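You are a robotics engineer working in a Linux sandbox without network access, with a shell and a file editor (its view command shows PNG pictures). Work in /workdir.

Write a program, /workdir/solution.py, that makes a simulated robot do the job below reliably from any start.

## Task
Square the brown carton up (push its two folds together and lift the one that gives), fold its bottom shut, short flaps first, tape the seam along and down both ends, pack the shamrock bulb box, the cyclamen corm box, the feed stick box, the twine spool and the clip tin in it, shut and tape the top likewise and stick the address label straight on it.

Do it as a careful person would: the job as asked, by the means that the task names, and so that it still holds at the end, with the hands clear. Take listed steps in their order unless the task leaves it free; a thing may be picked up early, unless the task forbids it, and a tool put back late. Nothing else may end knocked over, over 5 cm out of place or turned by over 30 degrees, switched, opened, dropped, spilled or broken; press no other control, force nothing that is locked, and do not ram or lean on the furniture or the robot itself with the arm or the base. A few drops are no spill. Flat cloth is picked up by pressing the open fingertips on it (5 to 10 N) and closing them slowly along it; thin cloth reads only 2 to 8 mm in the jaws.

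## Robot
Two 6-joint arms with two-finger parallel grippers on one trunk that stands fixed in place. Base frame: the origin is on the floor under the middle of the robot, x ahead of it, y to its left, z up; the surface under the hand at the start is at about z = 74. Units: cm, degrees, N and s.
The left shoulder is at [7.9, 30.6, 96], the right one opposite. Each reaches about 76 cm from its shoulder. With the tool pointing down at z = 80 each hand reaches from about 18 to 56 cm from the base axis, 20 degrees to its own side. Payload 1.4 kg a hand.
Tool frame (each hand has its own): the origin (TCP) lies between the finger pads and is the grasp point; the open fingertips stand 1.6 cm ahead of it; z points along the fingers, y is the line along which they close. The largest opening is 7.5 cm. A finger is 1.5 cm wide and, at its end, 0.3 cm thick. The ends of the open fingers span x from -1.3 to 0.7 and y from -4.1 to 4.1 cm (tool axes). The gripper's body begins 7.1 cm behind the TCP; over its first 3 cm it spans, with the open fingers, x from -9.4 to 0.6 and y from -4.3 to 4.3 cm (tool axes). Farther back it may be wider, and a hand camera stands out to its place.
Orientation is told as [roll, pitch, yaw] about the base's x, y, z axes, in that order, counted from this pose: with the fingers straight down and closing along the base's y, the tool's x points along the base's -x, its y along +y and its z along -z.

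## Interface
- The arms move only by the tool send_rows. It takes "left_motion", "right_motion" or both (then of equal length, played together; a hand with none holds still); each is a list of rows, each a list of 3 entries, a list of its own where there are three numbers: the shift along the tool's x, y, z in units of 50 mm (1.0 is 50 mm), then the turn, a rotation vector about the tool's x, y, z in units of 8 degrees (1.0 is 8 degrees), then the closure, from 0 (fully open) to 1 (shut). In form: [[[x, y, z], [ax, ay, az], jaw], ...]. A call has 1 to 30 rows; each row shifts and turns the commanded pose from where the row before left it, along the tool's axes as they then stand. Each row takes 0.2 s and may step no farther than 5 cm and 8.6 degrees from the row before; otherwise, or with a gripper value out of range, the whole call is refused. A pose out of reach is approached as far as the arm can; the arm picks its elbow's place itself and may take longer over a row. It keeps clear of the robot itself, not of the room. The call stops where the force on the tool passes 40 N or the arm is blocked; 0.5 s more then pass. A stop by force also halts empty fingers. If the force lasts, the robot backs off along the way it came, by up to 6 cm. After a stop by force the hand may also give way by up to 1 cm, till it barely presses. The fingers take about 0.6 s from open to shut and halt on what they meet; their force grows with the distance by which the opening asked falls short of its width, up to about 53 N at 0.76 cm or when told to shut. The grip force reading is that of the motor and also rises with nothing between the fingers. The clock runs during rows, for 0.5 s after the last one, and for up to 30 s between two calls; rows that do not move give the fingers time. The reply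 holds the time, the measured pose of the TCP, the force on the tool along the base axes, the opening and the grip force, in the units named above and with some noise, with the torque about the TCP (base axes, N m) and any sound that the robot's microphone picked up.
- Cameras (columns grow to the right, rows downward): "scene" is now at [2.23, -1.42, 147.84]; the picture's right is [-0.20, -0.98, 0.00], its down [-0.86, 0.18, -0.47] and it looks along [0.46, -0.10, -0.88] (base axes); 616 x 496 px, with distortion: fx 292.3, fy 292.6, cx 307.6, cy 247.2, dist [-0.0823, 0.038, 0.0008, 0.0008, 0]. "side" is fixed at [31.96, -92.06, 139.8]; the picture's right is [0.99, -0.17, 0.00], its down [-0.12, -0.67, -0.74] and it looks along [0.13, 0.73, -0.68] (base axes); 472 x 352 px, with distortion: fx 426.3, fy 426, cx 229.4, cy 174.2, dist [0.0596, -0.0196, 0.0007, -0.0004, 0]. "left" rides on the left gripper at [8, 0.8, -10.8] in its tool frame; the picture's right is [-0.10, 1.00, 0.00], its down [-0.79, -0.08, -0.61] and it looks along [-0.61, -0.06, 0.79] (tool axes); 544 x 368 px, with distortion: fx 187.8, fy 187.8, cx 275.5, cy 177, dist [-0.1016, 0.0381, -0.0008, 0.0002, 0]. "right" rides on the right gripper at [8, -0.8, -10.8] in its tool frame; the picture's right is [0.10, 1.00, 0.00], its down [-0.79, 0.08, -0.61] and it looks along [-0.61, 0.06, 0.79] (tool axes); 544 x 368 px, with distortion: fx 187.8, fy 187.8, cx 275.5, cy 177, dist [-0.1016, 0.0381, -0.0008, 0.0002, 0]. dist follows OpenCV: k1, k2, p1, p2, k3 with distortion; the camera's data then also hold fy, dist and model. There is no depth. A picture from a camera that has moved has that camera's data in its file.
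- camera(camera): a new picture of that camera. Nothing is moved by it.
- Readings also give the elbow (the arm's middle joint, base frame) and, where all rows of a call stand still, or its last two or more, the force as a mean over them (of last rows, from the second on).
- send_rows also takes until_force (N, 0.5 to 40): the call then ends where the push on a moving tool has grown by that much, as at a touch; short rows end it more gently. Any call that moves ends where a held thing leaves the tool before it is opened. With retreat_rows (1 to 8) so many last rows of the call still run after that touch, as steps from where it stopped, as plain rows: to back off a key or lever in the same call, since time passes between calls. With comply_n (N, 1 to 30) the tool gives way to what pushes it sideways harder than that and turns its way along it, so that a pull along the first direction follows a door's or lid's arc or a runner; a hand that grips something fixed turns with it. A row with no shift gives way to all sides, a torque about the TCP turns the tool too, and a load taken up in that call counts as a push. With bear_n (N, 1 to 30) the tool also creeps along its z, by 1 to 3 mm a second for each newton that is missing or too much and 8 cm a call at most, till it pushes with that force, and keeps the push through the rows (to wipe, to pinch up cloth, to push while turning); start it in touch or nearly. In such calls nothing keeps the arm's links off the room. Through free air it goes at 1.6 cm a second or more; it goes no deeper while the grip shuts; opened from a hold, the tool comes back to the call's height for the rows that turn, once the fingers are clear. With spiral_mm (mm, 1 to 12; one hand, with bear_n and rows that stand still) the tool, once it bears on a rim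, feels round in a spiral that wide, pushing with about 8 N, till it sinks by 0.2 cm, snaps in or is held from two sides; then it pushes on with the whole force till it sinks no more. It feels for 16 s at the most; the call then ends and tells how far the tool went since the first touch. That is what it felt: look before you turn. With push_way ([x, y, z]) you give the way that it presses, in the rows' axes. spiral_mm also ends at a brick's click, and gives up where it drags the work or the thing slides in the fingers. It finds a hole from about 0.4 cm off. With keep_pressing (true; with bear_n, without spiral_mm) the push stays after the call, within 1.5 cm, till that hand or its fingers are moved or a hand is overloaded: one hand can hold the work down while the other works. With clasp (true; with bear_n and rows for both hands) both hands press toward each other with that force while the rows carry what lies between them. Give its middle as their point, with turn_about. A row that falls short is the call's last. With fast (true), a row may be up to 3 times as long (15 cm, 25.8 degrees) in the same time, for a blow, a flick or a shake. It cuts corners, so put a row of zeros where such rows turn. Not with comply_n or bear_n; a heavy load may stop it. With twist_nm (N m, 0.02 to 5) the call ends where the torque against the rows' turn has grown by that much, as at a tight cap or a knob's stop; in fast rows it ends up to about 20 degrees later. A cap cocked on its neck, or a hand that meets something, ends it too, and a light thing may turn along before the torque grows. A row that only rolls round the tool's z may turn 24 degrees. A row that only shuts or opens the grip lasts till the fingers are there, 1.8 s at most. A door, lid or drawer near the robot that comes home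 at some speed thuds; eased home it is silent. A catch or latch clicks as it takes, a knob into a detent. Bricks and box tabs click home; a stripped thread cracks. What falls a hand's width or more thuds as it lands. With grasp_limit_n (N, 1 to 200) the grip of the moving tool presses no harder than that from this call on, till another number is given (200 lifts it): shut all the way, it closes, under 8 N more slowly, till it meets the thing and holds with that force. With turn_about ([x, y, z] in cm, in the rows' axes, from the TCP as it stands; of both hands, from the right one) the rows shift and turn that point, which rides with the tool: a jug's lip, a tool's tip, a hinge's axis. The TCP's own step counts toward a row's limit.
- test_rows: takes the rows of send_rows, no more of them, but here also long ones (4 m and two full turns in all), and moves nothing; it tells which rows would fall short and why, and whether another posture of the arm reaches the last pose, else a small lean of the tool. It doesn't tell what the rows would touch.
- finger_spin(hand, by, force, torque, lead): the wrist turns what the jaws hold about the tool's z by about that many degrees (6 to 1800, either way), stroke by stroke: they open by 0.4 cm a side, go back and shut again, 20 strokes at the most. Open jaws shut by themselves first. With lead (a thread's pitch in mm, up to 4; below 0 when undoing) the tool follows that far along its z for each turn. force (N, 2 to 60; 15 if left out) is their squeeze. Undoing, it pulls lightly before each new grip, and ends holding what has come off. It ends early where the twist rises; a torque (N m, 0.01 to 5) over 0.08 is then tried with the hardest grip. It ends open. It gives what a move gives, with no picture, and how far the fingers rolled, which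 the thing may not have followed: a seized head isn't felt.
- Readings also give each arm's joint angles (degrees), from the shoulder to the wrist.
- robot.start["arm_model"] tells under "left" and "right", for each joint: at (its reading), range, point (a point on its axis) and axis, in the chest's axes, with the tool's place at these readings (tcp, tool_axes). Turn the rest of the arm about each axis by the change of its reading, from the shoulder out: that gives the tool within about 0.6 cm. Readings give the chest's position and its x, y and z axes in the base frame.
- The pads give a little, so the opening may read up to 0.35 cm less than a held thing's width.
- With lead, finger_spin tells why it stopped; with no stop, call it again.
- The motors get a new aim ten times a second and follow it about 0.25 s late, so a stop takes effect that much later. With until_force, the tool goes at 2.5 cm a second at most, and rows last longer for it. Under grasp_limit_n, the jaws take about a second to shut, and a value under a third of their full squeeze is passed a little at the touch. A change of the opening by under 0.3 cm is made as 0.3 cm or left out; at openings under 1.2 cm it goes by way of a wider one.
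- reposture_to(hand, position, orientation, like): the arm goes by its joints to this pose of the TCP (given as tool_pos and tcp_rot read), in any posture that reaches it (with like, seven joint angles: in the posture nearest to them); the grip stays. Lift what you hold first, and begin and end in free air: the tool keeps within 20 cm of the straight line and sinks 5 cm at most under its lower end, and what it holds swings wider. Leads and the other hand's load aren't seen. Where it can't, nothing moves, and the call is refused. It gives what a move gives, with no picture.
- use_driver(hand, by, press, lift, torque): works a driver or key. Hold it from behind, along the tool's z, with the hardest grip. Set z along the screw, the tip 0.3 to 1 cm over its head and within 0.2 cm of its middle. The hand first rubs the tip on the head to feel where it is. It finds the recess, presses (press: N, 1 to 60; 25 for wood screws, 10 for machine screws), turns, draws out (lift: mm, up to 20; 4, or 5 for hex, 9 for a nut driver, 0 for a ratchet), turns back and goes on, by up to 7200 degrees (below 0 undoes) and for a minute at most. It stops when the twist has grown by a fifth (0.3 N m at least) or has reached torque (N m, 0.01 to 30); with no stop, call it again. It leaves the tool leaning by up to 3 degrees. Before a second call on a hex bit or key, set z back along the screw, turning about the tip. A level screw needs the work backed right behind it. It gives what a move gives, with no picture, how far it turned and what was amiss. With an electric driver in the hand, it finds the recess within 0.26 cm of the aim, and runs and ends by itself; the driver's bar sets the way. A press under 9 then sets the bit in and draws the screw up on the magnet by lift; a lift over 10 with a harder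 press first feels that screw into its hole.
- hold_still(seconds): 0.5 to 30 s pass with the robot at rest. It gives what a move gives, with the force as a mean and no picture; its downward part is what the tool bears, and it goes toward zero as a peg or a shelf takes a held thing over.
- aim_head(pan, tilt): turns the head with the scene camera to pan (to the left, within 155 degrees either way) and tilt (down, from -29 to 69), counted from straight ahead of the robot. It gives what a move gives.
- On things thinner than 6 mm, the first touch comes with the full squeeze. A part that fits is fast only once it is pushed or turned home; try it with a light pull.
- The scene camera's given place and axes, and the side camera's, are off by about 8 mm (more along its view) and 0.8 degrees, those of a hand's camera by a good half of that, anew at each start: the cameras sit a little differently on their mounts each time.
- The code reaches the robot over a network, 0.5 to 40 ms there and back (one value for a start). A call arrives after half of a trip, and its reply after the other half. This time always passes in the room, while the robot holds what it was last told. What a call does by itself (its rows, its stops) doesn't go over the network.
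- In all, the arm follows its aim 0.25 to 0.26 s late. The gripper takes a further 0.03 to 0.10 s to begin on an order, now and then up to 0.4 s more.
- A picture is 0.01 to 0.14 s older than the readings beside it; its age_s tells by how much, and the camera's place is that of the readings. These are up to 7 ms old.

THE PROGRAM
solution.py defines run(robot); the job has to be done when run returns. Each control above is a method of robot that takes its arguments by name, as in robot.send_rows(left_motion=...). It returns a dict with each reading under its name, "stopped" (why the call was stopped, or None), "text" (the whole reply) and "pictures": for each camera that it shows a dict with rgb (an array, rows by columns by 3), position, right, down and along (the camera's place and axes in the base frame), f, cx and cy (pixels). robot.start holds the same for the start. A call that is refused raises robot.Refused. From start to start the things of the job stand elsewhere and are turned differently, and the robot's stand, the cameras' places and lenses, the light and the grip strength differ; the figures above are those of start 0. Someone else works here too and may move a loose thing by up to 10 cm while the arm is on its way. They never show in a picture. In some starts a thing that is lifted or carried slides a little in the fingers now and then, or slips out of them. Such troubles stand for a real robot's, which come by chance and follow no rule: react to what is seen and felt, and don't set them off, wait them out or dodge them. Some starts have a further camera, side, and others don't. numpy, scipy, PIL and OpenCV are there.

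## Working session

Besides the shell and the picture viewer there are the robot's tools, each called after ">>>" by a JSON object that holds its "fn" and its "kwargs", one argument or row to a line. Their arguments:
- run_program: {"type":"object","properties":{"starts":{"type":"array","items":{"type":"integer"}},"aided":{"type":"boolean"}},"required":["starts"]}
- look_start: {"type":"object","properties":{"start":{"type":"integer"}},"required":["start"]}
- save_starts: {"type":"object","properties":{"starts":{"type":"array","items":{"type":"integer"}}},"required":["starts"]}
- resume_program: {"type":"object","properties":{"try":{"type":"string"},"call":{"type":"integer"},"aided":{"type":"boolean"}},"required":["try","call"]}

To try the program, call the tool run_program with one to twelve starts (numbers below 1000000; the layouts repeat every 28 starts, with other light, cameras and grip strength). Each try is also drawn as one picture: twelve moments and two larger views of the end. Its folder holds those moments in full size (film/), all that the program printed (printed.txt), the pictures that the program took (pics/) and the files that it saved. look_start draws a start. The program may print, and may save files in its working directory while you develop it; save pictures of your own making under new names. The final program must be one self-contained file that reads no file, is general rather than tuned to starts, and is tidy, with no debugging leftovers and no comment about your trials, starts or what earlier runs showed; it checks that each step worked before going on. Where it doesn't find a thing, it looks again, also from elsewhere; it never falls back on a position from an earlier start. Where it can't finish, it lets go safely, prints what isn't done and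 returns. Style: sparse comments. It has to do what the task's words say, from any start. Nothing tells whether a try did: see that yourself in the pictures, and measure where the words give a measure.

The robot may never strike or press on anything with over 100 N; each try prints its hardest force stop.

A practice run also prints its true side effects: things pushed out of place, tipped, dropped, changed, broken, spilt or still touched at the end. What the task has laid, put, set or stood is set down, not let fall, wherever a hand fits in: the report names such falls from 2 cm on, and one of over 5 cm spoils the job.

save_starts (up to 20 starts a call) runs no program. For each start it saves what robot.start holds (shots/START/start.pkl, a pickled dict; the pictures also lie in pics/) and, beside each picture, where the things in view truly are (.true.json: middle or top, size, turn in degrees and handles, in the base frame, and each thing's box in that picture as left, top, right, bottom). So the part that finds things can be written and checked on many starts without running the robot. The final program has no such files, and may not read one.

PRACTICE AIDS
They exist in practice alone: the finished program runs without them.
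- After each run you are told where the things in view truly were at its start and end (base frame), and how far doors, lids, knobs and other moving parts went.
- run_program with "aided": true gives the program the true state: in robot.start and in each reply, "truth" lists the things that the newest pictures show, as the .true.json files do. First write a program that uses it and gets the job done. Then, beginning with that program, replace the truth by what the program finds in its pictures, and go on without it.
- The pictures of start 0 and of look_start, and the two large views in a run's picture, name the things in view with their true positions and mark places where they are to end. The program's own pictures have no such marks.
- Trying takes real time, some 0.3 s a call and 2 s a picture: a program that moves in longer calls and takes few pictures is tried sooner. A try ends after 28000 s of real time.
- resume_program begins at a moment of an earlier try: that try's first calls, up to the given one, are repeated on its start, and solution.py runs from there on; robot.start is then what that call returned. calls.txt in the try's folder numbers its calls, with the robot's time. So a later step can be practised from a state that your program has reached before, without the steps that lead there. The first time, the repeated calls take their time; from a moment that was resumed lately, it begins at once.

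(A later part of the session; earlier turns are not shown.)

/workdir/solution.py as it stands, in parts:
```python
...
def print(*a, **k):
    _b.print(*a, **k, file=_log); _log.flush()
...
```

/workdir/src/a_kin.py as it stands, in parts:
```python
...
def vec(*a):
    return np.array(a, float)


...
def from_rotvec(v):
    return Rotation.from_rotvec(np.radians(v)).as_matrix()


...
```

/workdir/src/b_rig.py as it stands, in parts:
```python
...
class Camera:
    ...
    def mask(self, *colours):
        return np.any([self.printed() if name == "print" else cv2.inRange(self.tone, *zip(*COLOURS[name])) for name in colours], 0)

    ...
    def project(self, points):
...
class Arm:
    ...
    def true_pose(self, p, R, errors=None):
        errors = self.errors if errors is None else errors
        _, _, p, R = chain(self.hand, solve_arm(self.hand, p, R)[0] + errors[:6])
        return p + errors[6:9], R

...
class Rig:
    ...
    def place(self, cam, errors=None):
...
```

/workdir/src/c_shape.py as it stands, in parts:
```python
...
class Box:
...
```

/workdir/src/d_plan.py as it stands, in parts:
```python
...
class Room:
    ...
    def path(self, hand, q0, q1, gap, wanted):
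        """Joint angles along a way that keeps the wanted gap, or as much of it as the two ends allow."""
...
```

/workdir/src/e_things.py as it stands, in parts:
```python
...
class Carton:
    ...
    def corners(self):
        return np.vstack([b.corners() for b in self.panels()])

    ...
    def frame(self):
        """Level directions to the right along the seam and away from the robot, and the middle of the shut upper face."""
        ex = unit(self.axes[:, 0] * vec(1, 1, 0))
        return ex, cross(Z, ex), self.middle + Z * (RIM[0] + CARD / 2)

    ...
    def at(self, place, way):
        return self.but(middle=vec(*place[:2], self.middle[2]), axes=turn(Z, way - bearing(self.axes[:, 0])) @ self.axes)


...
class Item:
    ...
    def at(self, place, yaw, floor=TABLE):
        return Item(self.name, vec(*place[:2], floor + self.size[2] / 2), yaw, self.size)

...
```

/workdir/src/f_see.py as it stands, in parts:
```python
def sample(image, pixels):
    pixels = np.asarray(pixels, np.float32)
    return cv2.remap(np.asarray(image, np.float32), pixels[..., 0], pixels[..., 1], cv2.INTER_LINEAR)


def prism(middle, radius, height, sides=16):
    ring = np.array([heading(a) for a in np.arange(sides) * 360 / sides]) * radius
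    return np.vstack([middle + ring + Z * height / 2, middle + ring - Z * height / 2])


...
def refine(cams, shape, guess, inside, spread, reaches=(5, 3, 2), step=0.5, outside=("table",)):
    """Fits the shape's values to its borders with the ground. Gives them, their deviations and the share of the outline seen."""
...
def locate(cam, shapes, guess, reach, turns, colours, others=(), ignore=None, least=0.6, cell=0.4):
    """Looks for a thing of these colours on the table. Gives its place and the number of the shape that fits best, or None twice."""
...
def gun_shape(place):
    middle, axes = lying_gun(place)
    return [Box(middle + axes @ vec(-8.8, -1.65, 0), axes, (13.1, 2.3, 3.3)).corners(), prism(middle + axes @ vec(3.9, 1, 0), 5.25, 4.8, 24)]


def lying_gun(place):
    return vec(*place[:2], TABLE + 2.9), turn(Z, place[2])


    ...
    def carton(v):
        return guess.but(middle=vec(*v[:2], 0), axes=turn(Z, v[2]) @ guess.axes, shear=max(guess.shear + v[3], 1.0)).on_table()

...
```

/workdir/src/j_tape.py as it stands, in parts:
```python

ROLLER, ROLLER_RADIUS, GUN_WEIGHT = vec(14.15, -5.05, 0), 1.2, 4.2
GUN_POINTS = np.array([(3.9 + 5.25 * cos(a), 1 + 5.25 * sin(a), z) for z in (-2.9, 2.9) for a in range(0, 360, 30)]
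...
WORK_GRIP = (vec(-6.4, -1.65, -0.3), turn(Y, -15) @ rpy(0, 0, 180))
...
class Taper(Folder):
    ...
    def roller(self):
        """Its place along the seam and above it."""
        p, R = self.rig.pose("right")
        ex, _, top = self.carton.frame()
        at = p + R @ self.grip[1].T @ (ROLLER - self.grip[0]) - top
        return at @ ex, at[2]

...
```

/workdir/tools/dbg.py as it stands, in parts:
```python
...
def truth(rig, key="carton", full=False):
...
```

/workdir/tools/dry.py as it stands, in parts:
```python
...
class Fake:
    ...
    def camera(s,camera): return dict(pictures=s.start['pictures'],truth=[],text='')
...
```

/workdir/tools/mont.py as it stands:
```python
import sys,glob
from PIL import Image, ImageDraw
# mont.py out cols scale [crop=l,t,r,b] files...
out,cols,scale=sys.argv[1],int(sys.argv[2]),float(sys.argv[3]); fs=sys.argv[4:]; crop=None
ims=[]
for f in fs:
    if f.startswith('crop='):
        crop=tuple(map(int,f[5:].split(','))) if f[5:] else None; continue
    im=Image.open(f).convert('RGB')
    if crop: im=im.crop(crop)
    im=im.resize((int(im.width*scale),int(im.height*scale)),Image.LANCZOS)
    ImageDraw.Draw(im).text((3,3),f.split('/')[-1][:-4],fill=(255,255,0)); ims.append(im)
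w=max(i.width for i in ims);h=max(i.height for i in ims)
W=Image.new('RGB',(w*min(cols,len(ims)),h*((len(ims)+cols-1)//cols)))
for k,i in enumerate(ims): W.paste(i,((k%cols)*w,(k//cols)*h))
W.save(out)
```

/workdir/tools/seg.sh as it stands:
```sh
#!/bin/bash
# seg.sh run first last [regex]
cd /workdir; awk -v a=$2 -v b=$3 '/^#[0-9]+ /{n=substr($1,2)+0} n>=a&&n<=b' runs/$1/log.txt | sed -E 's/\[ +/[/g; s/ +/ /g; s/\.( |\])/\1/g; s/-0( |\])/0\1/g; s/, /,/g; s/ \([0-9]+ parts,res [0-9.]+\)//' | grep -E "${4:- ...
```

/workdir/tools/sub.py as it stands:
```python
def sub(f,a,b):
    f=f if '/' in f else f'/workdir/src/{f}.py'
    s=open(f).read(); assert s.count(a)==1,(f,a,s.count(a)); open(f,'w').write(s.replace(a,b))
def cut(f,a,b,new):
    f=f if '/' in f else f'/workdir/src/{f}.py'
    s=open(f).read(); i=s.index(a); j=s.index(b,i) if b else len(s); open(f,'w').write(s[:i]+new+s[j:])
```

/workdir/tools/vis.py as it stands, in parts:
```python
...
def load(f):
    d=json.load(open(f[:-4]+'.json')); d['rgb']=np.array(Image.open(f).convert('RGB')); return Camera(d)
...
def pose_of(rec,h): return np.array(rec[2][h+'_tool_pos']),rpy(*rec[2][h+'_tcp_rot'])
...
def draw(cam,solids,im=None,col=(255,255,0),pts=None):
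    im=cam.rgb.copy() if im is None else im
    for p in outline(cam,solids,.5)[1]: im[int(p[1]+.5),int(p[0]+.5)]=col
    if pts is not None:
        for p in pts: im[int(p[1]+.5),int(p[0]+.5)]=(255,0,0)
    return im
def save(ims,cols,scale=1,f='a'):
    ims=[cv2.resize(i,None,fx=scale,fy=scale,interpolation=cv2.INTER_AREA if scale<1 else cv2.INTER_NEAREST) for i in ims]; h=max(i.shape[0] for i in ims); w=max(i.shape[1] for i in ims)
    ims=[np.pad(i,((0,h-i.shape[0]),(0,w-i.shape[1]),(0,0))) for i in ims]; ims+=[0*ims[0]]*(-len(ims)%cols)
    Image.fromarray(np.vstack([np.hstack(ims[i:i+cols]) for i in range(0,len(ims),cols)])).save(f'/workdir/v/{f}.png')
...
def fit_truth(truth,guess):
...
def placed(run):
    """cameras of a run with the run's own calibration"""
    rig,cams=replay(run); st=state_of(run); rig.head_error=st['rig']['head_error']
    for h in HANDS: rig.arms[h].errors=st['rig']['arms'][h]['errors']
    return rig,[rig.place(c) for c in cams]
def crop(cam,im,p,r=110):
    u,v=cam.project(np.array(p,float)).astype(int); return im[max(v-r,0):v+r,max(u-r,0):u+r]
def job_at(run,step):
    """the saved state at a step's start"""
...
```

```bash
cd /workdir; W=220 tools/seg.sh 104_start13 545 578 | sed -E 's/<tape_seam|<attempt//; s/ flaps/ /'; for s in 3 6 9 11 13 17 22; do ls runs/104_start$s/pics/*scene.png | tail -1; done > /tmp/l; python3 tools/mont.py v/a.png 4 1.8 crop=220,170,470,400 $(cat /tmp/l)
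```

```text
#545 1352s hold_shut | r p[45 -21.6 85.3] e[0.7 -0.1 -0.6] a1 F[2 1 16] o0.0
#546 SEE hold_shut carton [39.1 -18.7 79.3] way -52.8 shear 90 fits 0.64/0.00
 carton [39.7 -18.4 79.2] moved[0.6 0.3 -0.1] turned[0 0 0] shear 90  [[90,90,90,90],[90,90,32,90]]
#547 1356s go<approach | l p[27.8 -8 94 ] e[0.4 1.1 0.2] a3 F[-3 3 -2] o7.5
#549 1364s hold_shut | l p[34.4 -9.3 86 ] e[1.7 2 0.1] a1 F[2 3 11] o7.48
#550 1367s hold_shut | r p[49.9 -24.2 91.3] e[3.2 0.5 -1.6] a13 F[5 0 0] o0.0
#551 1369s bear_down<hold_shut | l p[34.9 -9.2 86 ] e[0.3 0.2 -0.1] a2 F[-3 2 14] o7.49
#552 SEE hold_shut carton [38.8 -18.7 79.3] way -52.0 shear 90 fits 0.60/0.00
 carton [39.7 -18.4 79.2] moved[0.8 0.3 -0.1] turned[0 0 -1] shear 90  [[90,90,90,90],[90,90,90,90]]
#553 1373s go<take_gun | r p[44.3 -61.3 86.2] e[0.7 0.6 -0.3] a1 F[6 -4 0] o5.63
#554 SEE gun by right: [42.4 -68.8 -123.6] TRUE [42.4,-68.4,76.9] y-123.0 t0
#555 1375s take_gun | r p[45.4 -62.2 77 ] e[0.9 0.3 0.4] a1 F[-3 1 3] o5.63
#556 1376s take_gun | r p[45.2 -62.1 76.8] e[0.6 0.4 0.2] a1 F[-1 1 0] o2.18
#557 1378s take_gun | r p[45.3 -62.2 81.1] e[0.7 0.3 -0.5] a1 F[2 -1 -5] o2.18
#558 1383s go<tape | r p[54.7 -37.2 98.6] e[0.5 0.7 -0.4] a1 F[3 -2 -3] o2.18
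#559 1385s tape | r p[52.8 -35.1 98.9] e[0.7 0.1 -0.1] a1 F[3 -2 -4] o2.18 | l p[34.9 -9.2 86 ] e[0.3 0.2 -0.1] a2 F[-3 1 14] o7.49
 >> #560 heard: rip,snap,rip
#560 1388s tape | r p[52.4 -34.7 102.6] e[0.4 0.5 0.1] a1 F[4 -4 -6] o2.18 | l p[35 -9.3 86.1] e[0.3 0.1 0 ] a2 F[-4 4 15] o7.49
#561 1389s tape | r p[52.6 -34.7 104.2] e[0.6 0.4 0.3] a1 F[2 -2 -7] o2.18 | l p[34.9 -9.3 86.1] e[0.3 0.2 0 ] a2 F[-3 1 16] o7.49
#562 1393s tape | r p[49.3 -30.3 107.6] e[0.7 0.4 0.2] a1 F[1 -1 -3] o2.18 | l p[34.9 -9.2 86 ] e[0.3 0.2 0 ] a2 F[-2 1 15] o7.48
 >> #563 heard: rip
#563 1398s tape | r p[43.3 -22.4 107.8] e[0.9 0.4 1.4] a3 F[1 -2 4] o2.18
#564 1401s unpin<tape | l p[33.9 -7.7 89.9] e[0.3 0.6 -0.2] a3 F[1 -1 -2] o7.5
#565 1404s go<approach | l p[39.1 -6.4 90.1] e[0.5 0.3 0.6] a3 F[1 -1 1] o0.0
#566 1406s hold_aside<tape | l p[38.9 -6.4 85.7] e[0.3 0.3 0.2] a2 F[1 0 6] o0.0
#567 1408s hold_aside<tape | l p[38.7 -6.3 85.4] e[0.1 0.4 -0.1] a2 F[-2 3 17] o0.0
 >> #568 heard: snap
 >> #569 heard: rip,rip
#569 1420s tape | r p[24.6 0.8 103.2] e[0.5 0.2 0.4] a1 F[0 -1 3] o2.18
#570 1424s tape | r p[21.1 5.3 97.1] e[0.3 0.4 -0.2] a1 F[0 -1 -3] o2.18
#571 1425s tape | r p[21.4 4.8 97.3] e[-0.2 1 0 ] a3 F[-2 4 -4] o2.18
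 >> #572 heard: rip,rip,snap,rip
#572 1428s tape | r p[21.6 4.6 93.3] e[0 0.8 0.4] a3 F[-4 5 -1] o2.21 | l p[38.6 -6.2 85.3] e[-0.1 0.6 -0.2] a3 F[4 -1 16] o0.0
 >> #573 heard: rip,snap
#573 1432s tape | r p[26.6 -1.2 99.7] e[0.3 1.1 1.6] a4 F[-4 6 0] o2.2 | l p[38.6 -6.2 85.4] e[0 0.5 -0.1] a3 F[3 -1 17] o0.0
#574 1437s tape | r p[23.6 2.1 107.6] e[0.3 0.4 -0.7] a0 F[0 0 -6] o2.18 | l p[38.7 -6.3 85.4] e[0.1 0.4 -0.1] a3 F[1 1 16] o0.0
#575 1440s unpin<tape | l p[38.3 -5.3 89.4] e[0.5 0.3 -0.1] a3 F[1 -1 0] o0.0
#577 1452s go<lay_gun | r p[43.8 -61.6 80.8] e[0.8 0.4 0.2] a1 F[-5 3 -3] o2.18
#578 1453s lay_gun | r p[43.9 -61.6 77 ] e[0.9 0.4 0.4] a1 F[-1 0 -2] o2.18
```

View /workdir/v/a.png

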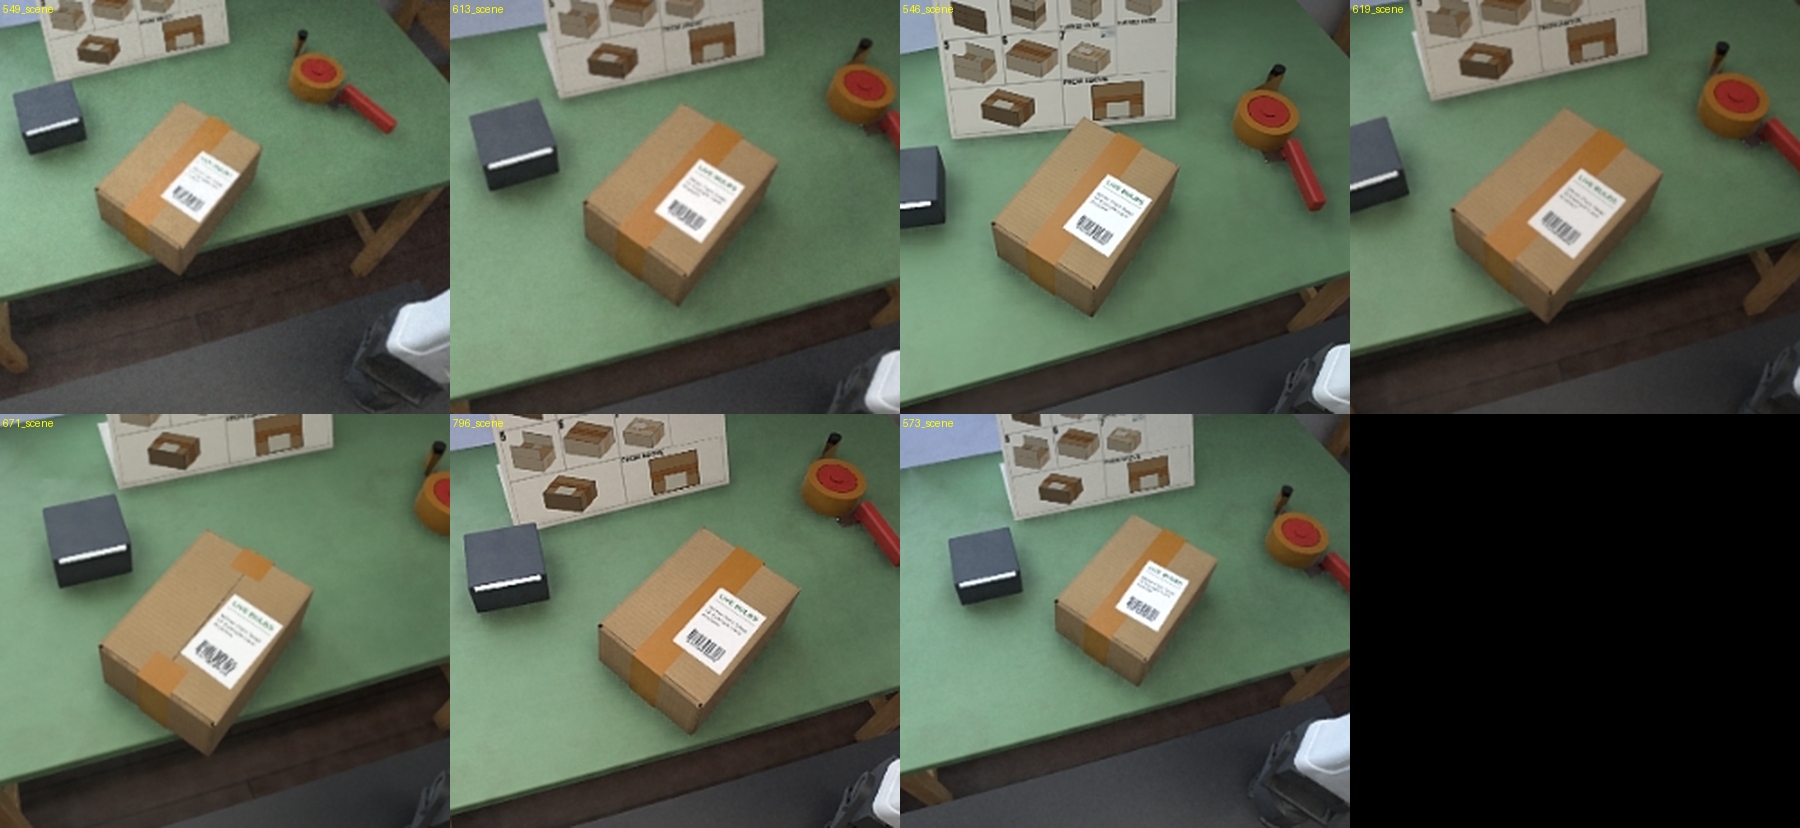

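```bash
cd /workdir; cat > exp/peek.py <<'E'
def run(robot):
    for c in ("scene","left","right","side"):
        try: r=robot.camera(camera=c)
        except Exception as e: print(c,e); continue
        for t in r.get("truth",[]):
            if t["name"] in ("red tape gun","brown carton"): print(c,t)
    s=robot.start
    print({k:s[k] for k in s if "tool_pos" in k or "tcp_rot" in k})
E
cp exp/peek.py solution.py; ls -d runs/104_start13; grep -c . runs/104_start13/calls.txt
```

```text
runs/104_start13
635
```

>>> {"fn": "resume_program", "kwargs": {
  "try": "104_start13",
  "call": 563,
  "aided": true
}}

```text
start 13: the program ran to its end; ended at 1399 s after 4 calls; force stops 0; side effects: parcel back top is still touched; parcel front top is still touched; sp gun is still touched; picture: runs/106_start13/film.png
truly, at the start (base frame, cm): shamrock bulb box middle [43.9, -8.2, 76.0], turned -149.0 degrees; brown carton inside top [50.2, -27.6, 82.8], turned -100.0 degrees; cyclamen corm box middle [67.8, 10.3, 76.0], turned -106.0 degrees; feed stick box middle [56.5, 16.1, 75.2], turned -157.0 degrees; twine spool middle [38.8, 0.6, 75.9], turned 63.0 degrees; clip tin middle [47.2, 6.9, 75.5], turned 53.0 degrees; address label middle [59.0, -6.0, 81.5], turned -90.0 degrees; spider plantlet middle [49.9, 53.3, 79.8], turned 90.0 degrees; brown carton left bottom flap middle [46.4, -23.4, 74.9], turned to 0.0 degrees (shut 90.0, open 0.0); brown carton front bottom flap middle [45.4, -26.8, 74.2], turned to 0.0 degrees (shut 90.0, open 0.0); spider plantlet middle [56.9, 53.3, 79.8], turned 90.0 degrees; blue vial middle [51.5, 64.0, 78.1], turned 90.0 degrees; brown carton left wall middle [55.2, -24.9, 74.9], turned to 2.0 degrees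 (shut 90.0, open 0.0); brown carton back bottom flap middle [42.4, -43.5, 75.2], turned to 0.0 degrees (shut 90.0, open 0.0); cuttings block middle [60.5, 53.5, 76.1], turned -90.0 degrees; purple cutting middle [64.0, 53.8, 79.8], turned 90.0 degrees
truly, at the end (base frame, cm): brown carton middle [46.6, -13.2, 79.2], turned -53.0 degrees; address label middle [59.0, -6.0, 81.5], turned -90.0 degrees; brown carton left top flap middle [34.9, -12.1, 83.9], turned to 90.0 degrees (shut 90.0, open 0.0); brown carton left wall middle [32.3, -8.7, 79.2], turned to 89.8 degrees (shut 90.0, open 0.0); red tape gun middle [45.4, -23.7, 100.0], turned 7.0 degrees; brown carton front top flap middle [43.1, -15.8, 84.3], turned to 90.3 degrees (shut 90.0, open 0.0); brown carton back top flap middle [36.2, -21.1, 84.3], turned to 90.0 degrees (shut 90.0, open 0.0); brown carton back wall middle [32.8, -23.7, 79.2], turned to 90.2 degrees (shut 90.0, open 0.0); brown carton right top flap middle [44.4, -24.7, 83.9], turned to 90.0 degrees (shut 90.0, open 0.0); brown carton right wall middle [47.0, -28.1, 79.2], turned to 89.8 degrees (shut 90.0, open 0.0); label feeder middle [61.6, -6.0, 77.7], turned -90.0 degrees
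truly, parts that move: brown carton left bottom flap turns from 90 (shut) to 0 (open) degrees: 0 at the start, 0 to 128.4 on the way, 89.7 at the end; brown carton front bottom flap turns from 90 (shut) to 0 (open) degrees: 0 at the start, -0.1 to 90.3 on the way, 90 at the end; brown carton left wall turns from 90 (shut) to 0 (open) degrees: 2 at the start, 2 to 135 on the way, 89.8 at the end; brown carton back bottom flap turns from 90 (shut) to 0 (open) degrees: 0 at the start, 0 to 90.3 on the way, 90 at the end; brown carton right bottom flap turns from 90 (shut) to 0 (open) degrees: -0 at the start, -0 to 130.3 on the way, 89.7 at the end; brown carton back wall turns from 90 (shut) to 0 (open) degrees: 178 at the start, 45 to 178 on the way, 90.2 at the end; brown carton right wall turns from 90 (shut) to 0 (open) degrees: 2 at the start, 2 to 135 on the way, 89.8 at the end; brown carton back top flap turns from 90 (shut) to 0 (open) degrees: 0 at the start, -3.2 to 90.3 on the way, 90 at the end
scene {'name': 'red tape gun', 'centre': [45.4, -23.7, 100.0], 'size': [30.7, 12.5, 5.8], 'yaw': 7.0, 'tilt': 93, 'foot_top_z': [84.3, 115.6], 'handles': [[43.8, -22.4, 109.3]]}
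left {'name': 'brown carton', 'centre': [46.6, -13.2, 79.2], 'size': [24.0, 10.1, 0.4], 'yaw': -53.0, 'tilt': 90, 'foot_top_z': [74.2, 84.3]}
left {'name': 'red tape gun', 'centre': [45.4, -23.7, 100.0], 'size': [30.7, 12.5, 5.8], 'yaw': 7.0, 'tilt': 93, 'foot_top_z': [84.3, 115.6], 'handles': [[43.8, -22.4, 109.3]]}
right {'name': 'brown carton', 'centre': [46.6, -13.2, 79.2], 'size': [24.0, 10.1, 0.4], 'yaw': -53.0, 'tilt': 90, 'foot_top_z': [74.2, 84.3]}
right {'name': 'red tape gun', 'centre': [45.4, -23.7, 100.0], 'size': [30.7, 12.5, 5.8], 'yaw': 7.0, 'tilt': 93, 'foot_top_z': [84.3, 115.6], 'handles': [[43.8, -22.4, 109.3]]}
side {'name': 'brown carton', 'centre': [46.6, -13.2, 79.2], 'size': [24.0, 10.1, 0.4], 'yaw': -53.0, 'tilt': 90, 'foot_top_z': [74.2, 84.3]}
side {'name': 'red tape gun', 'centre': [45.4, -23.7, 100.0], 'size': [30.7, 12.5, 5.8], 'yaw': 7.0, 'tilt': 93, 'foot_top_z': [84.3, 115.6], 'handles': [[43.8, -22.4, 109.3]]}
{'left_tool_pos': [35.71, -8.7, 85.76], 'left_tcp_rot': [1.2, -27.2, -55.4], 'right_tool_pos': [42.46, -22.11, 110.87], 'right_tcp_rot': [-52.1, -78.3, 89.0]}
```

```bash
cd /workdir; ls runs/106_start13/pics | tail; python3 tools/mont.py v/a.png 2 1.6 $(ls runs/106_start13/pics/*.png | tail -4)
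```

```text
623_scene.json
623_scene.png
624_left.json
624_left.png
625_right.json
625_right.png
626_side.json
626_side.png
```

View /workdir/v/a.png

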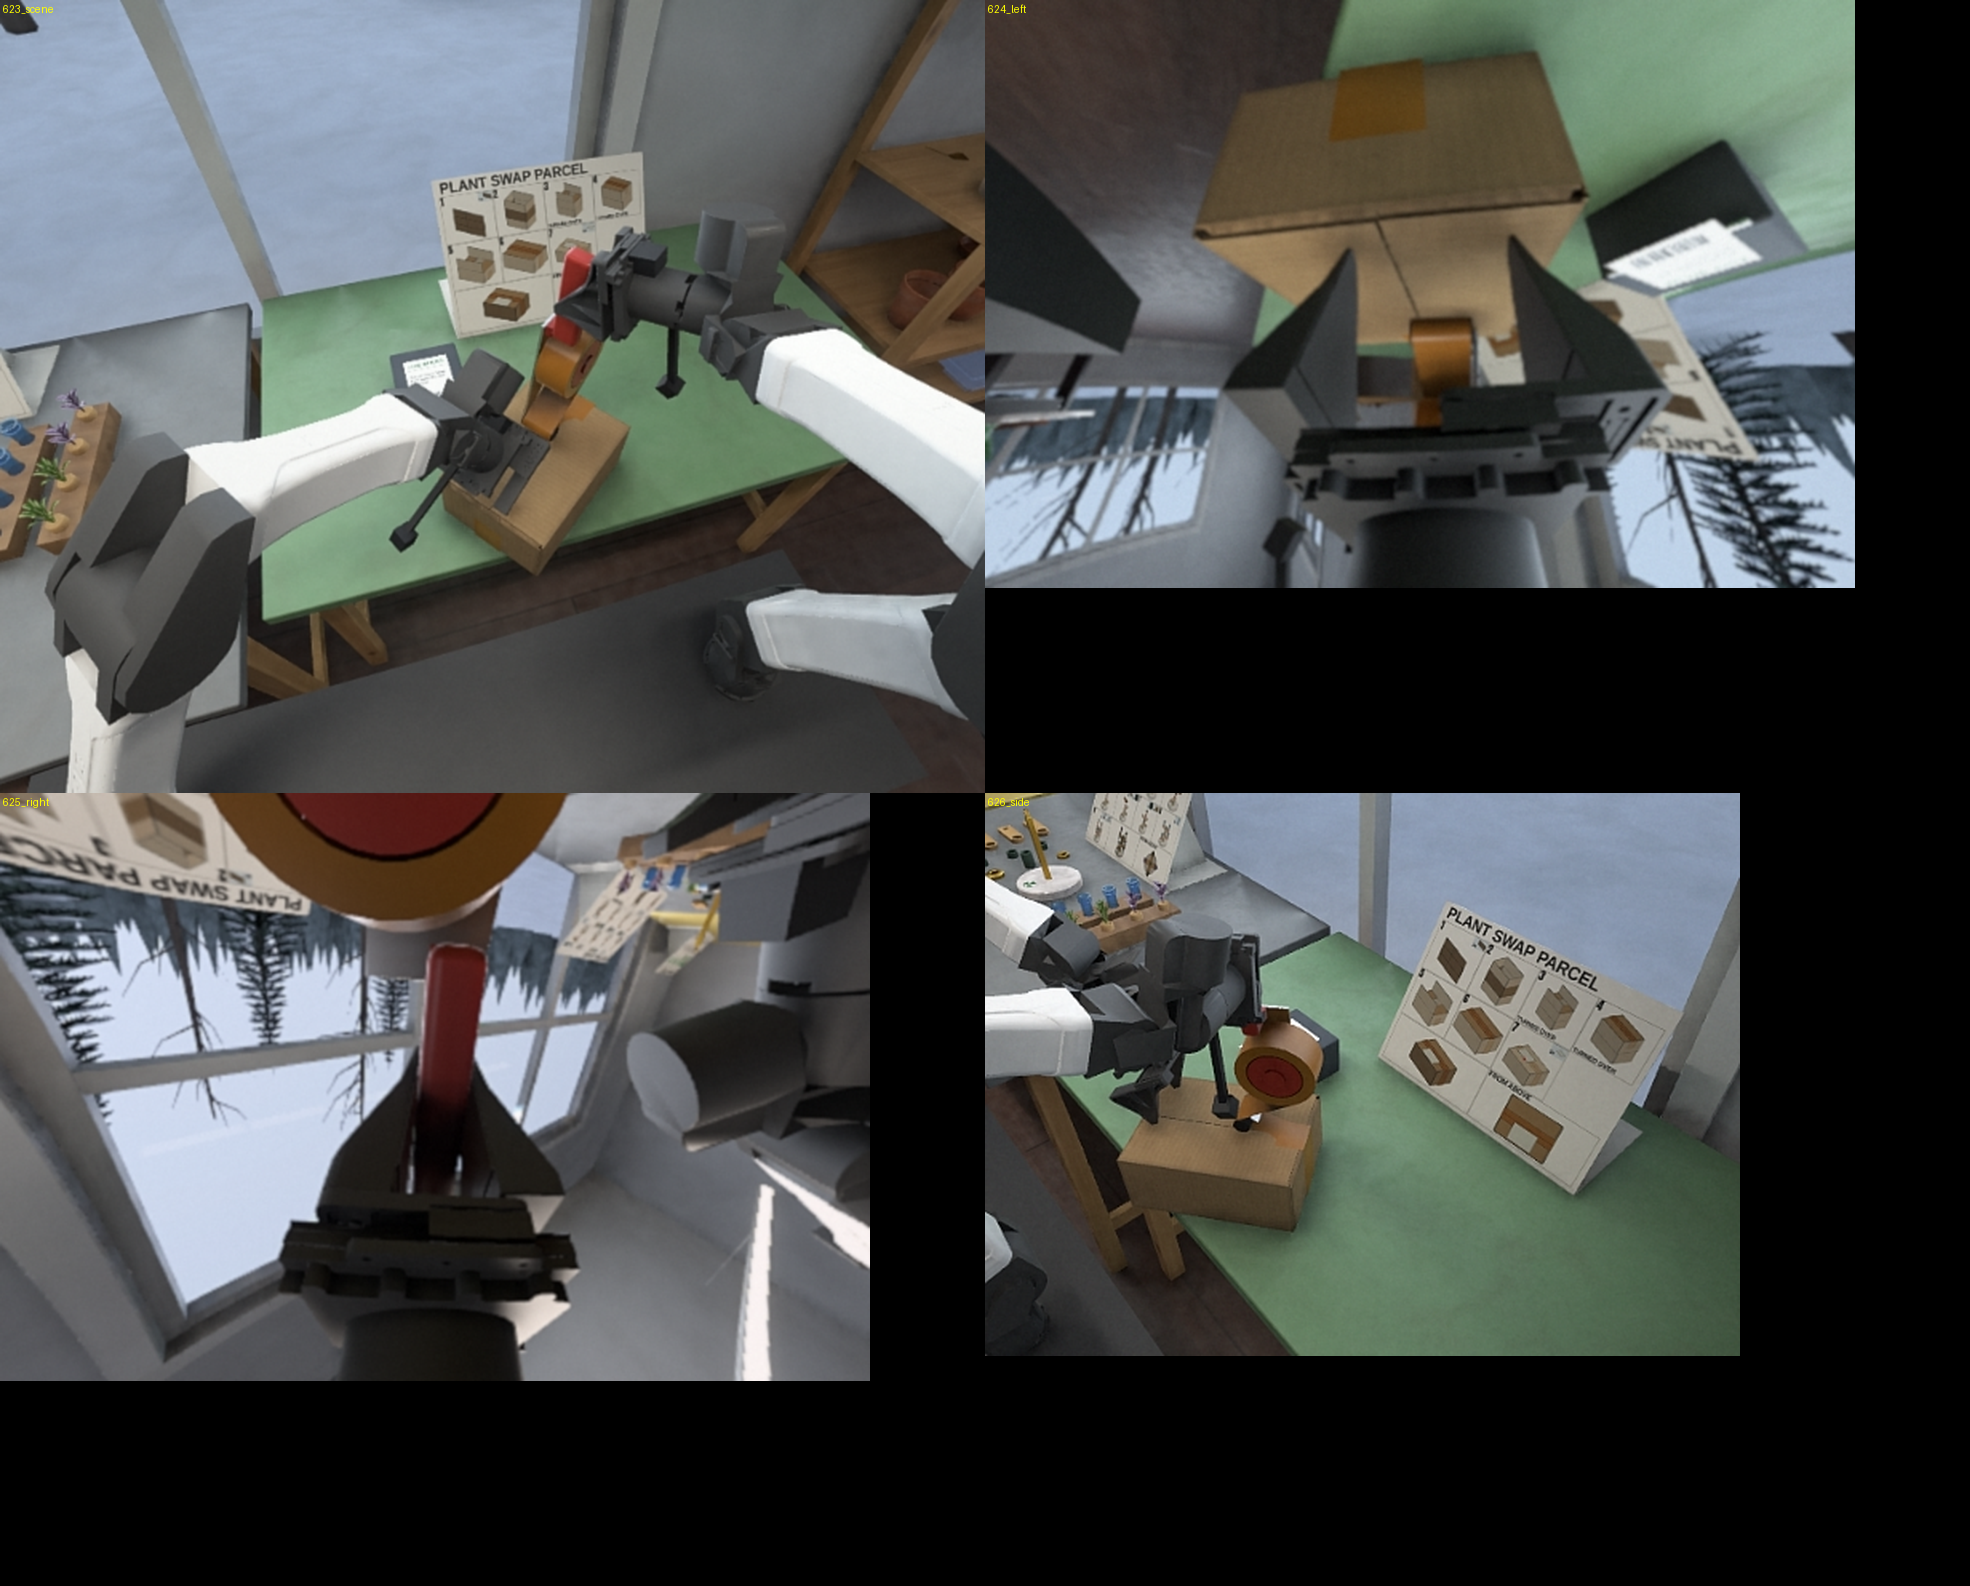

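```bash
cd /workdir; sed -n '1,48p;/^def misses/,/^def refine/p;/^def gun_shape/,/^def feeder_boxes/p;/^def label_strip/,/^def poster_box/p' src/f_see.py; python3 tools/mont.py v/a.png 2 6 crop=310,140,430,300 runs/104_start17/pics/522_scene.png runs/106_start13/pics/623_scene.png
```

```text
def sample(image, pixels):
    pixels = np.asarray(pixels, np.float32)
    return cv2.remap(np.asarray(image, np.float32), pixels[..., 0], pixels[..., 1], cv2.INTER_LINEAR)


def prism(middle, radius, height, sides=16):
    ring = np.array([heading(a) for a in np.arange(sides) * 360 / sides]) * radius
    return np.vstack([middle + ring + Z * height / 2, middle + ring - Z * height / 2])


def hulls(cam, solids, z):
    """For each convex solid, its outline on the plane and the numbers of the corners that make it."""
    first = 0
    for solid in solids:
        flat = cam.cast(solid, z)[:, :2]
        order = cv2.convexHull(flat.astype(np.float32), returnPoints=False).ravel()
        yield flat[order], order + first
        first += len(solid)


def outline(cam, solids, step):
    """Points on the solids' common outline, as weights of their corners, with their pixels and outward normals."""
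    corners = np.vstack(solids)
    shapes = list(hulls(cam, solids, TABLE))
    weights, outs = [], []
    for flat, order in shapes:
        for a, b, edge in zip(order, np.roll(order, -1), np.roll(flat, -1, 0) - flat):
            shares = np.arange(0.5, np.linalg.norm(corners[a] - corners[b]) / step + 0.2)
            part = np.zeros((len(shares), len(corners)))
            part[:, b] = shares / max(len(shares), 1)
            part[:, a] = 1 - part[:, b]
            weights.append(part)
            outs.append(np.tile(unit([edge[1], -edge[0], 1e-9]), (len(shares), 1)))
    weights, outs = np.vstack(weights), np.vstack(outs)
    points = cam.cast(weights @ corners, TABLE)
    free = (points - cam.pos) @ cam.R[:, 2] > 3
    for flat, _ in shapes:
        edges, to = np.roll(flat, -1, 0) - flat, (points + outs * 0.3)[:, None, :2] - flat
        free &= (edges[:, 0] * to[..., 1] - edges[:, 1] * to[..., 0]).min(1) < 0
    pixels = cam.project(points)
    along = cam.project(points + np.cross(Z, outs) * 0.1) - pixels
    normals = along[:, ::-1] * (-1, 1) / (np.linalg.norm(along, axis=1, keepdims=True) + 1e-9)
    free &= ((pixels > 5) & (pixels < np.array(cam.rgb.shape[1::-1]) - 6)).all(1)
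    return weights[free], pixels[free], normals[free]


def misses(cam, solids, border):
    weights, pixels, normals, _ = border
    return ((cam.project(weights @ np.vstack(solids)) - pixels) * normals).sum(1)


def refine(cams, shape, guess, inside, spread, reaches=(5, 3, 2), step=0.5, outside=("table",)):
def gun_shape(place):
    middle, axes = lying_gun(place)
    return [Box(middle + axes @ vec(-8.8, -1.65, 0), axes, (13.1, 2.3, 3.3)).corners(), prism(middle + axes @ vec(3.9, 1, 0), 5.25, 4.8, 24)]


def lying_gun(place):
    return vec(*place[:2], TABLE + 2.9), turn(Z, place[2])


def find_gun(cam, near, reach, ignore=None):
    """From close above, only a part of the gun shows, so it has to lie about as expected."""
    most = 30 if cam.name in HANDS and reach < 20 else 180
    return locate(cam, [gun_shape], near, reach, np.arange(-most, most + 1, 5), ("red", "tape"), ("warm",), ignore, 0.4)[0]


def feeder_boxes(place, under=0.0):
def label_strip(pinch, way, dip, droop):
    """The label as it hangs from the fingertips, in four flat pieces."""
    ahead, across = heading(way), heading(way + 90) * LABEL[1] / 2
    dips = dip + droop * vec(0, 0.55, 0.9, 1)
    steps = vec(1.8, 3.2, 3.2, 3.2)[:, None] * (np.outer(cos(dips), ahead) - np.outer(sin(dips), Z))
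    joints = pinch - steps[0] + np.cumsum(np.vstack([0 * Z, steps]), 0)
    return [np.array([a + across, a - across, b + across, b - across]) for a, b in zip(joints, joints[1:])]


def find_label(cam, pinch, way, dip=0.0, droop=0.0):
    """The point 1.8 cm from the label's near end, and its direction; None where it is not seen."""
    def shape(v):
        return label_strip(vec(*v[:2], pinch[2]), v[2], dip, v[3])

    ground = ("table", "card", "tape")
    score = np.float32(cam.mask("white")) - 0.5 * cam.mask(*ground)
    place, fit = search(cam, lambda p: shape(np.r_[p, droop]), vec(*pinch[:2], way), score, 2.5, np.arange(-24, 25, 4), 0.25, 1.0)
    values, _, seen = refine([cam], shape, np.r_[place, droop], ("white",), (1, 1, 8, droop / 4 + 1e-3), (4, 3, 2), 0.3, ground)
    return (vec(*values[:2], pinch[2]), values[2]) if fit > 0.5 and seen > 0.3 else None


def poster_box(place):
```

View /workdir/v/a.png

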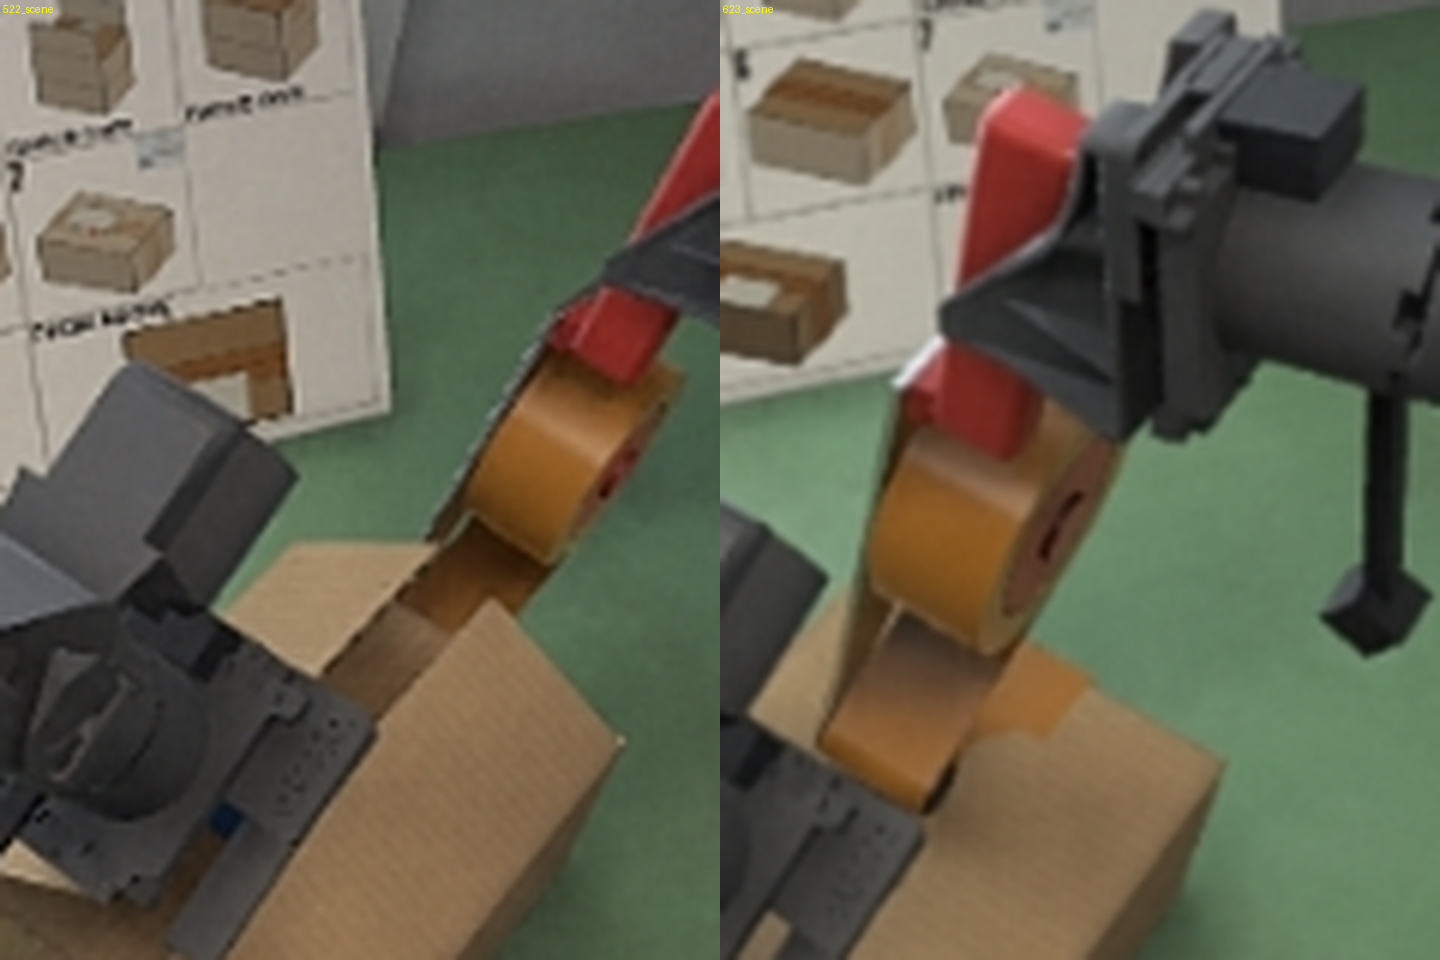

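```bash
cd /workdir; python3 - <<'E'
import sys; sys.path.insert(0,'tools')
from sub import *
cut('f_see','def gun_shape(place):','def lying_gun','''def gun_solids(middle, axes):
    """The handle, the roll, and the tape from there to the roller."""
    handle = Box((-8.8, -1.65, 0), np.eye(3), (13.1, 2.3, 3.3)).corners()
    nose = np.vstack([prism(ROLLER, 1.25, 4.8, 12), prism(vec(8, 3.8, 0), 0.1, 4.8, 3)])
    return [part @ axes.T + middle for part in (handle, prism(vec(3.9, 1, 0), 5.25, 4.8, 24), nose)]


''')
sub('f_see','locate(cam, [gun_shape], near,','locate(cam, [lambda place: gun_solids(*lying_gun(place))[:2]], near,')
sub('f_see','def feeder_boxes(','''def find_roller(cam, middle, axes):
    """The roller of the gun that is held about so, or None."""
    def gun(v):
        tilted = axes @ from_rotvec(vec(0, *v[3:]))
        return middle + axes @ v[:3], tilted

    inside, ground = ("red", "tape"), ("table", "white", "grey")
    score = cv2.GaussianBlur(np.float32(cam.mask(*inside)) - cam.mask(*ground), (0, 0), 1)
    points = np.vstack(gun_solids(middle, axes)[1:])
    aside = max(np.arange(-3, 3.1, 0.5), key=lambda t: sample(score, cam.project(points + axes[:, 2] * t)[None]).sum() - abs(t))
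    values, _, seen = refine([cam], lambda v: gun_solids(*gun(v)), (0, 0, aside, 0, 0), inside, (0.6, 0.6, 2, 4, 3), (8, 5, 3, 2), 0.3, ground)
    middle, axes = gun(values)
    return middle + axes @ ROLLER if seen > 0.2 else None


def feeder_boxes(''')
sub('j_tape','ROLLER, ROLLER_RADIUS, GUN_WEIGHT = vec(14.15, -5.05, 0), 1.2, 4.2','GUN_WEIGHT = 4.2')
E
grep -n "ROLLER_RADIUS\|gun_shape" src/*.py tools/*.py | head; sed -n '/^ITEMS/,/^$/p;/^LABEL/p' src/*.py; grep -n "^[A-Z_, ]* = " src/f_see.py src/e_things.py; sed -n '80,140p' tools/vis.py
```

```text
ITEMS = {"shamrock bulb box": ("green", (7.5, 4.8, 4.0)), "cyclamen corm box": ("pink", (7.5, 4.8, 4.0)),
         "feed stick box": ("blue", (9.0, 4.2, 2.4)), "twine spool": ("tan", (4.8, 4.8, 3.8)), "clip tin": ("yellow", (5.4, 5.4, 3.0))}
ROUND = ("twine spool", "clip tin")
LABEL = vec(11.4, 7.6, 0.02)
LABEL = vec(11.4, 7.6, 0.02)

src/f_see.py:83:            J = (np.array(moved) - r).T / 0.002
src/f_see.py:140:ARM_SPREAD = vec(0.8, 0.25, 0.25, 2.5, 2.5, 2.5, 1.0, 1.0, 0.5, 0.4, 0.4, 0.4, 0.4, 0.4, 0.4)
src/f_see.py:141:HEAD_SPREAD = vec(0.7, 0.7, 0.7, 0.8, 0.8, 1.2)
src/f_see.py:170:                J = np.column_stack([residuals(cam, border, values + step) - r for step in np.eye(41)[used] * 0.01]) / 0.01
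src/f_see.py:174:                W = np.diag(weights) - (play.T * weights).T @ np.linalg.solve(np.eye(6) + (play.T * weights) @ play, play.T * weights)
src/f_see.py:199:ITEMS = {"shamrock bulb box": ("green", (7.5, 4.8, 4.0)), "cyclamen corm box": ("pink", (7.5, 4.8, 4.0)),
src/f_see.py:201:ROUND = ("twine spool", "clip tin")
src/f_see.py:202:LABEL = vec(11.4, 7.6, 0.02)
src/e_things.py:3:TABLE = 74.0
src/e_things.py:4:LONG, WIDE, CARD, FLAP = 24.35, 17.35, 0.35, 8.6
src/e_things.py:5:RIM = (5.1, 4.7)
src/e_things.py:6:BOTTOM_UP, LYING, UPRIGHT = -1, 0, 1
src/e_things.py:116:        R = turn(way, bank) @ aim(way * sin(lean) - Z * cos(lean), -way)
    def f(x):
        c=make(x); return np.r_[np.concatenate([(c.wall(i)[0] if e is None else c.flap(e,i)[0])-p for e,i,p in obs]),x*.002]
    return make(least_squares(f,np.zeros(6)).x)
def state_of(run):
    f=sorted(glob.glob(f'/workdir/runs/{run}*/state*.pkl'),key=lambda f:int(f.split('state')[-1][:-4]))[-1]; return pickle.load(open(f,'rb'))
def placed(run):
    """cameras of a run with the run's own calibration"""
    rig,cams=replay(run); st=state_of(run); rig.head_error=st['rig']['head_error']
    for h in HANDS: rig.arms[h].errors=st['rig']['arms'][h]['errors']
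    return rig,[rig.place(c) for c in cams]
def crop(cam,im,p,r=110):
    u,v=cam.project(np.array(p,float)).astype(int); return im[max(v-r,0):v+r,max(u-r,0):u+r]
def job_at(run,step):
    """the saved state at a step's start"""
    d=sorted(glob.glob(f'/workdir/runs/{run}*'))[0]; K={c.__name__:c for c in (Box,Carton,Item,Arm)}
    def live(o):
        if isinstance(o,dict) and '__kind' in o:
            x=object.__new__(K[o['__kind']]); x.__dict__.update({k:live(v) for k,v in o.items() if k!='__kind'}); return x
        if isinstance(o,dict): return {k:live(v) for k,v in o.items()}
        if type(o) in (list,tuple): return type(o)(live(v) for v in o)
        return o
    s=[x for x in (live(pickle.load(open(f,'rb'))) for f in glob.glob(d+'/state*.pkl')) if x['step']==step][0]
    rs=records(run)
    class FR: start=dict(rs[0][2])
    J=Job(FR()); vars(J).update(s['job']); vars(J.rig).update(s['rig']); vars(J.room).update(s['room']); return J,rs
```

```bash
cd /workdir; python3 - <<'E'
import sys; sys.path.insert(0,'tools')
from sub import *
sub('f_see','LABEL = vec(11.4, 7.6, 0.02)\n','LABEL = vec(11.4, 7.6, 0.02)\nROLLER = vec(14.15, -5.05, 0)\n')
E
cat > /tmp/t2.py <<'E'
exec(open('/workdir/tools/vis.py').read())
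ims=[]
def test(J,cam,reading,truth,carton):
    p,R=J.rig.arms['right'].true_pose(*reading); axes=R@WORK_GRIP[1].T; middle=p-axes@WORK_GRIP[0]
    import time; t=time.time(); r=find_roller(cam,middle,axes); ex,ey,top=carton.frame()
    F=np.column_stack([ex,ey,Z])
    print('model',(middle+axes@ROLLER-top)@F,'seen',None if r is None else (r-top)@F,time.time()-t)
    if truth: 
        c=vec(*truth['centre']); h=vec(*truth['handles'][0]); print('true centre',(c-top)@F,'model',(middle-top)@F,'handle',(h-top)@F)
    im=draw(cam,gun_solids(middle,axes)); 
    if r is not None:
        u,v=cam.project(r).astype(int); im[v,u]=(255,0,255)
    ims.append(crop(cam,im,middle,70))
J,rs=job_at('104_start17',10); rig,cams=placed('104_start17'); cam=[c for c in cams if c.n==482][0]
J.carton=J.carton.at(vec(39.3,-26.1),-55.4)
test(J,cam,pose_of(rs[481],'right'),cam.truth.get('red tape gun'),J.carton); print(fit_truth(cam.truth,J.carton).middle)
J,rs=job_at('104_start13',10); cam=load('runs/106_start13/pics/623_scene.png'); cam.name,cam.given='scene',(cam.pos,cam.R); J.rig.place(cam)
test(J,cam,pose_of(rs[563],'right'),{'centre':[45.4,-23.7,100.0],'handles':[[43.8,-22.4,109.3]]},J.carton.at(vec(38.8,-18.7),-52))
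save(ims,2,6)
E
python3 /tmp/t2.py
```

```text
model [15.41 -0.11 -4.64] seen None 0.0289461612701416
true centre [24.04  1.03  6.95] model [23.4  -0.07  8.09] handle [24.49  0.11 16.45]
[ 40.43 -26.73  79.22]
model [2.94 1.84 2.59] seen None 0.028069019317626953
true centre [ 8.    2.12 15.45] model [ 7.51  1.28 16.89] handle [ 5.99  1.66 24.75]
```

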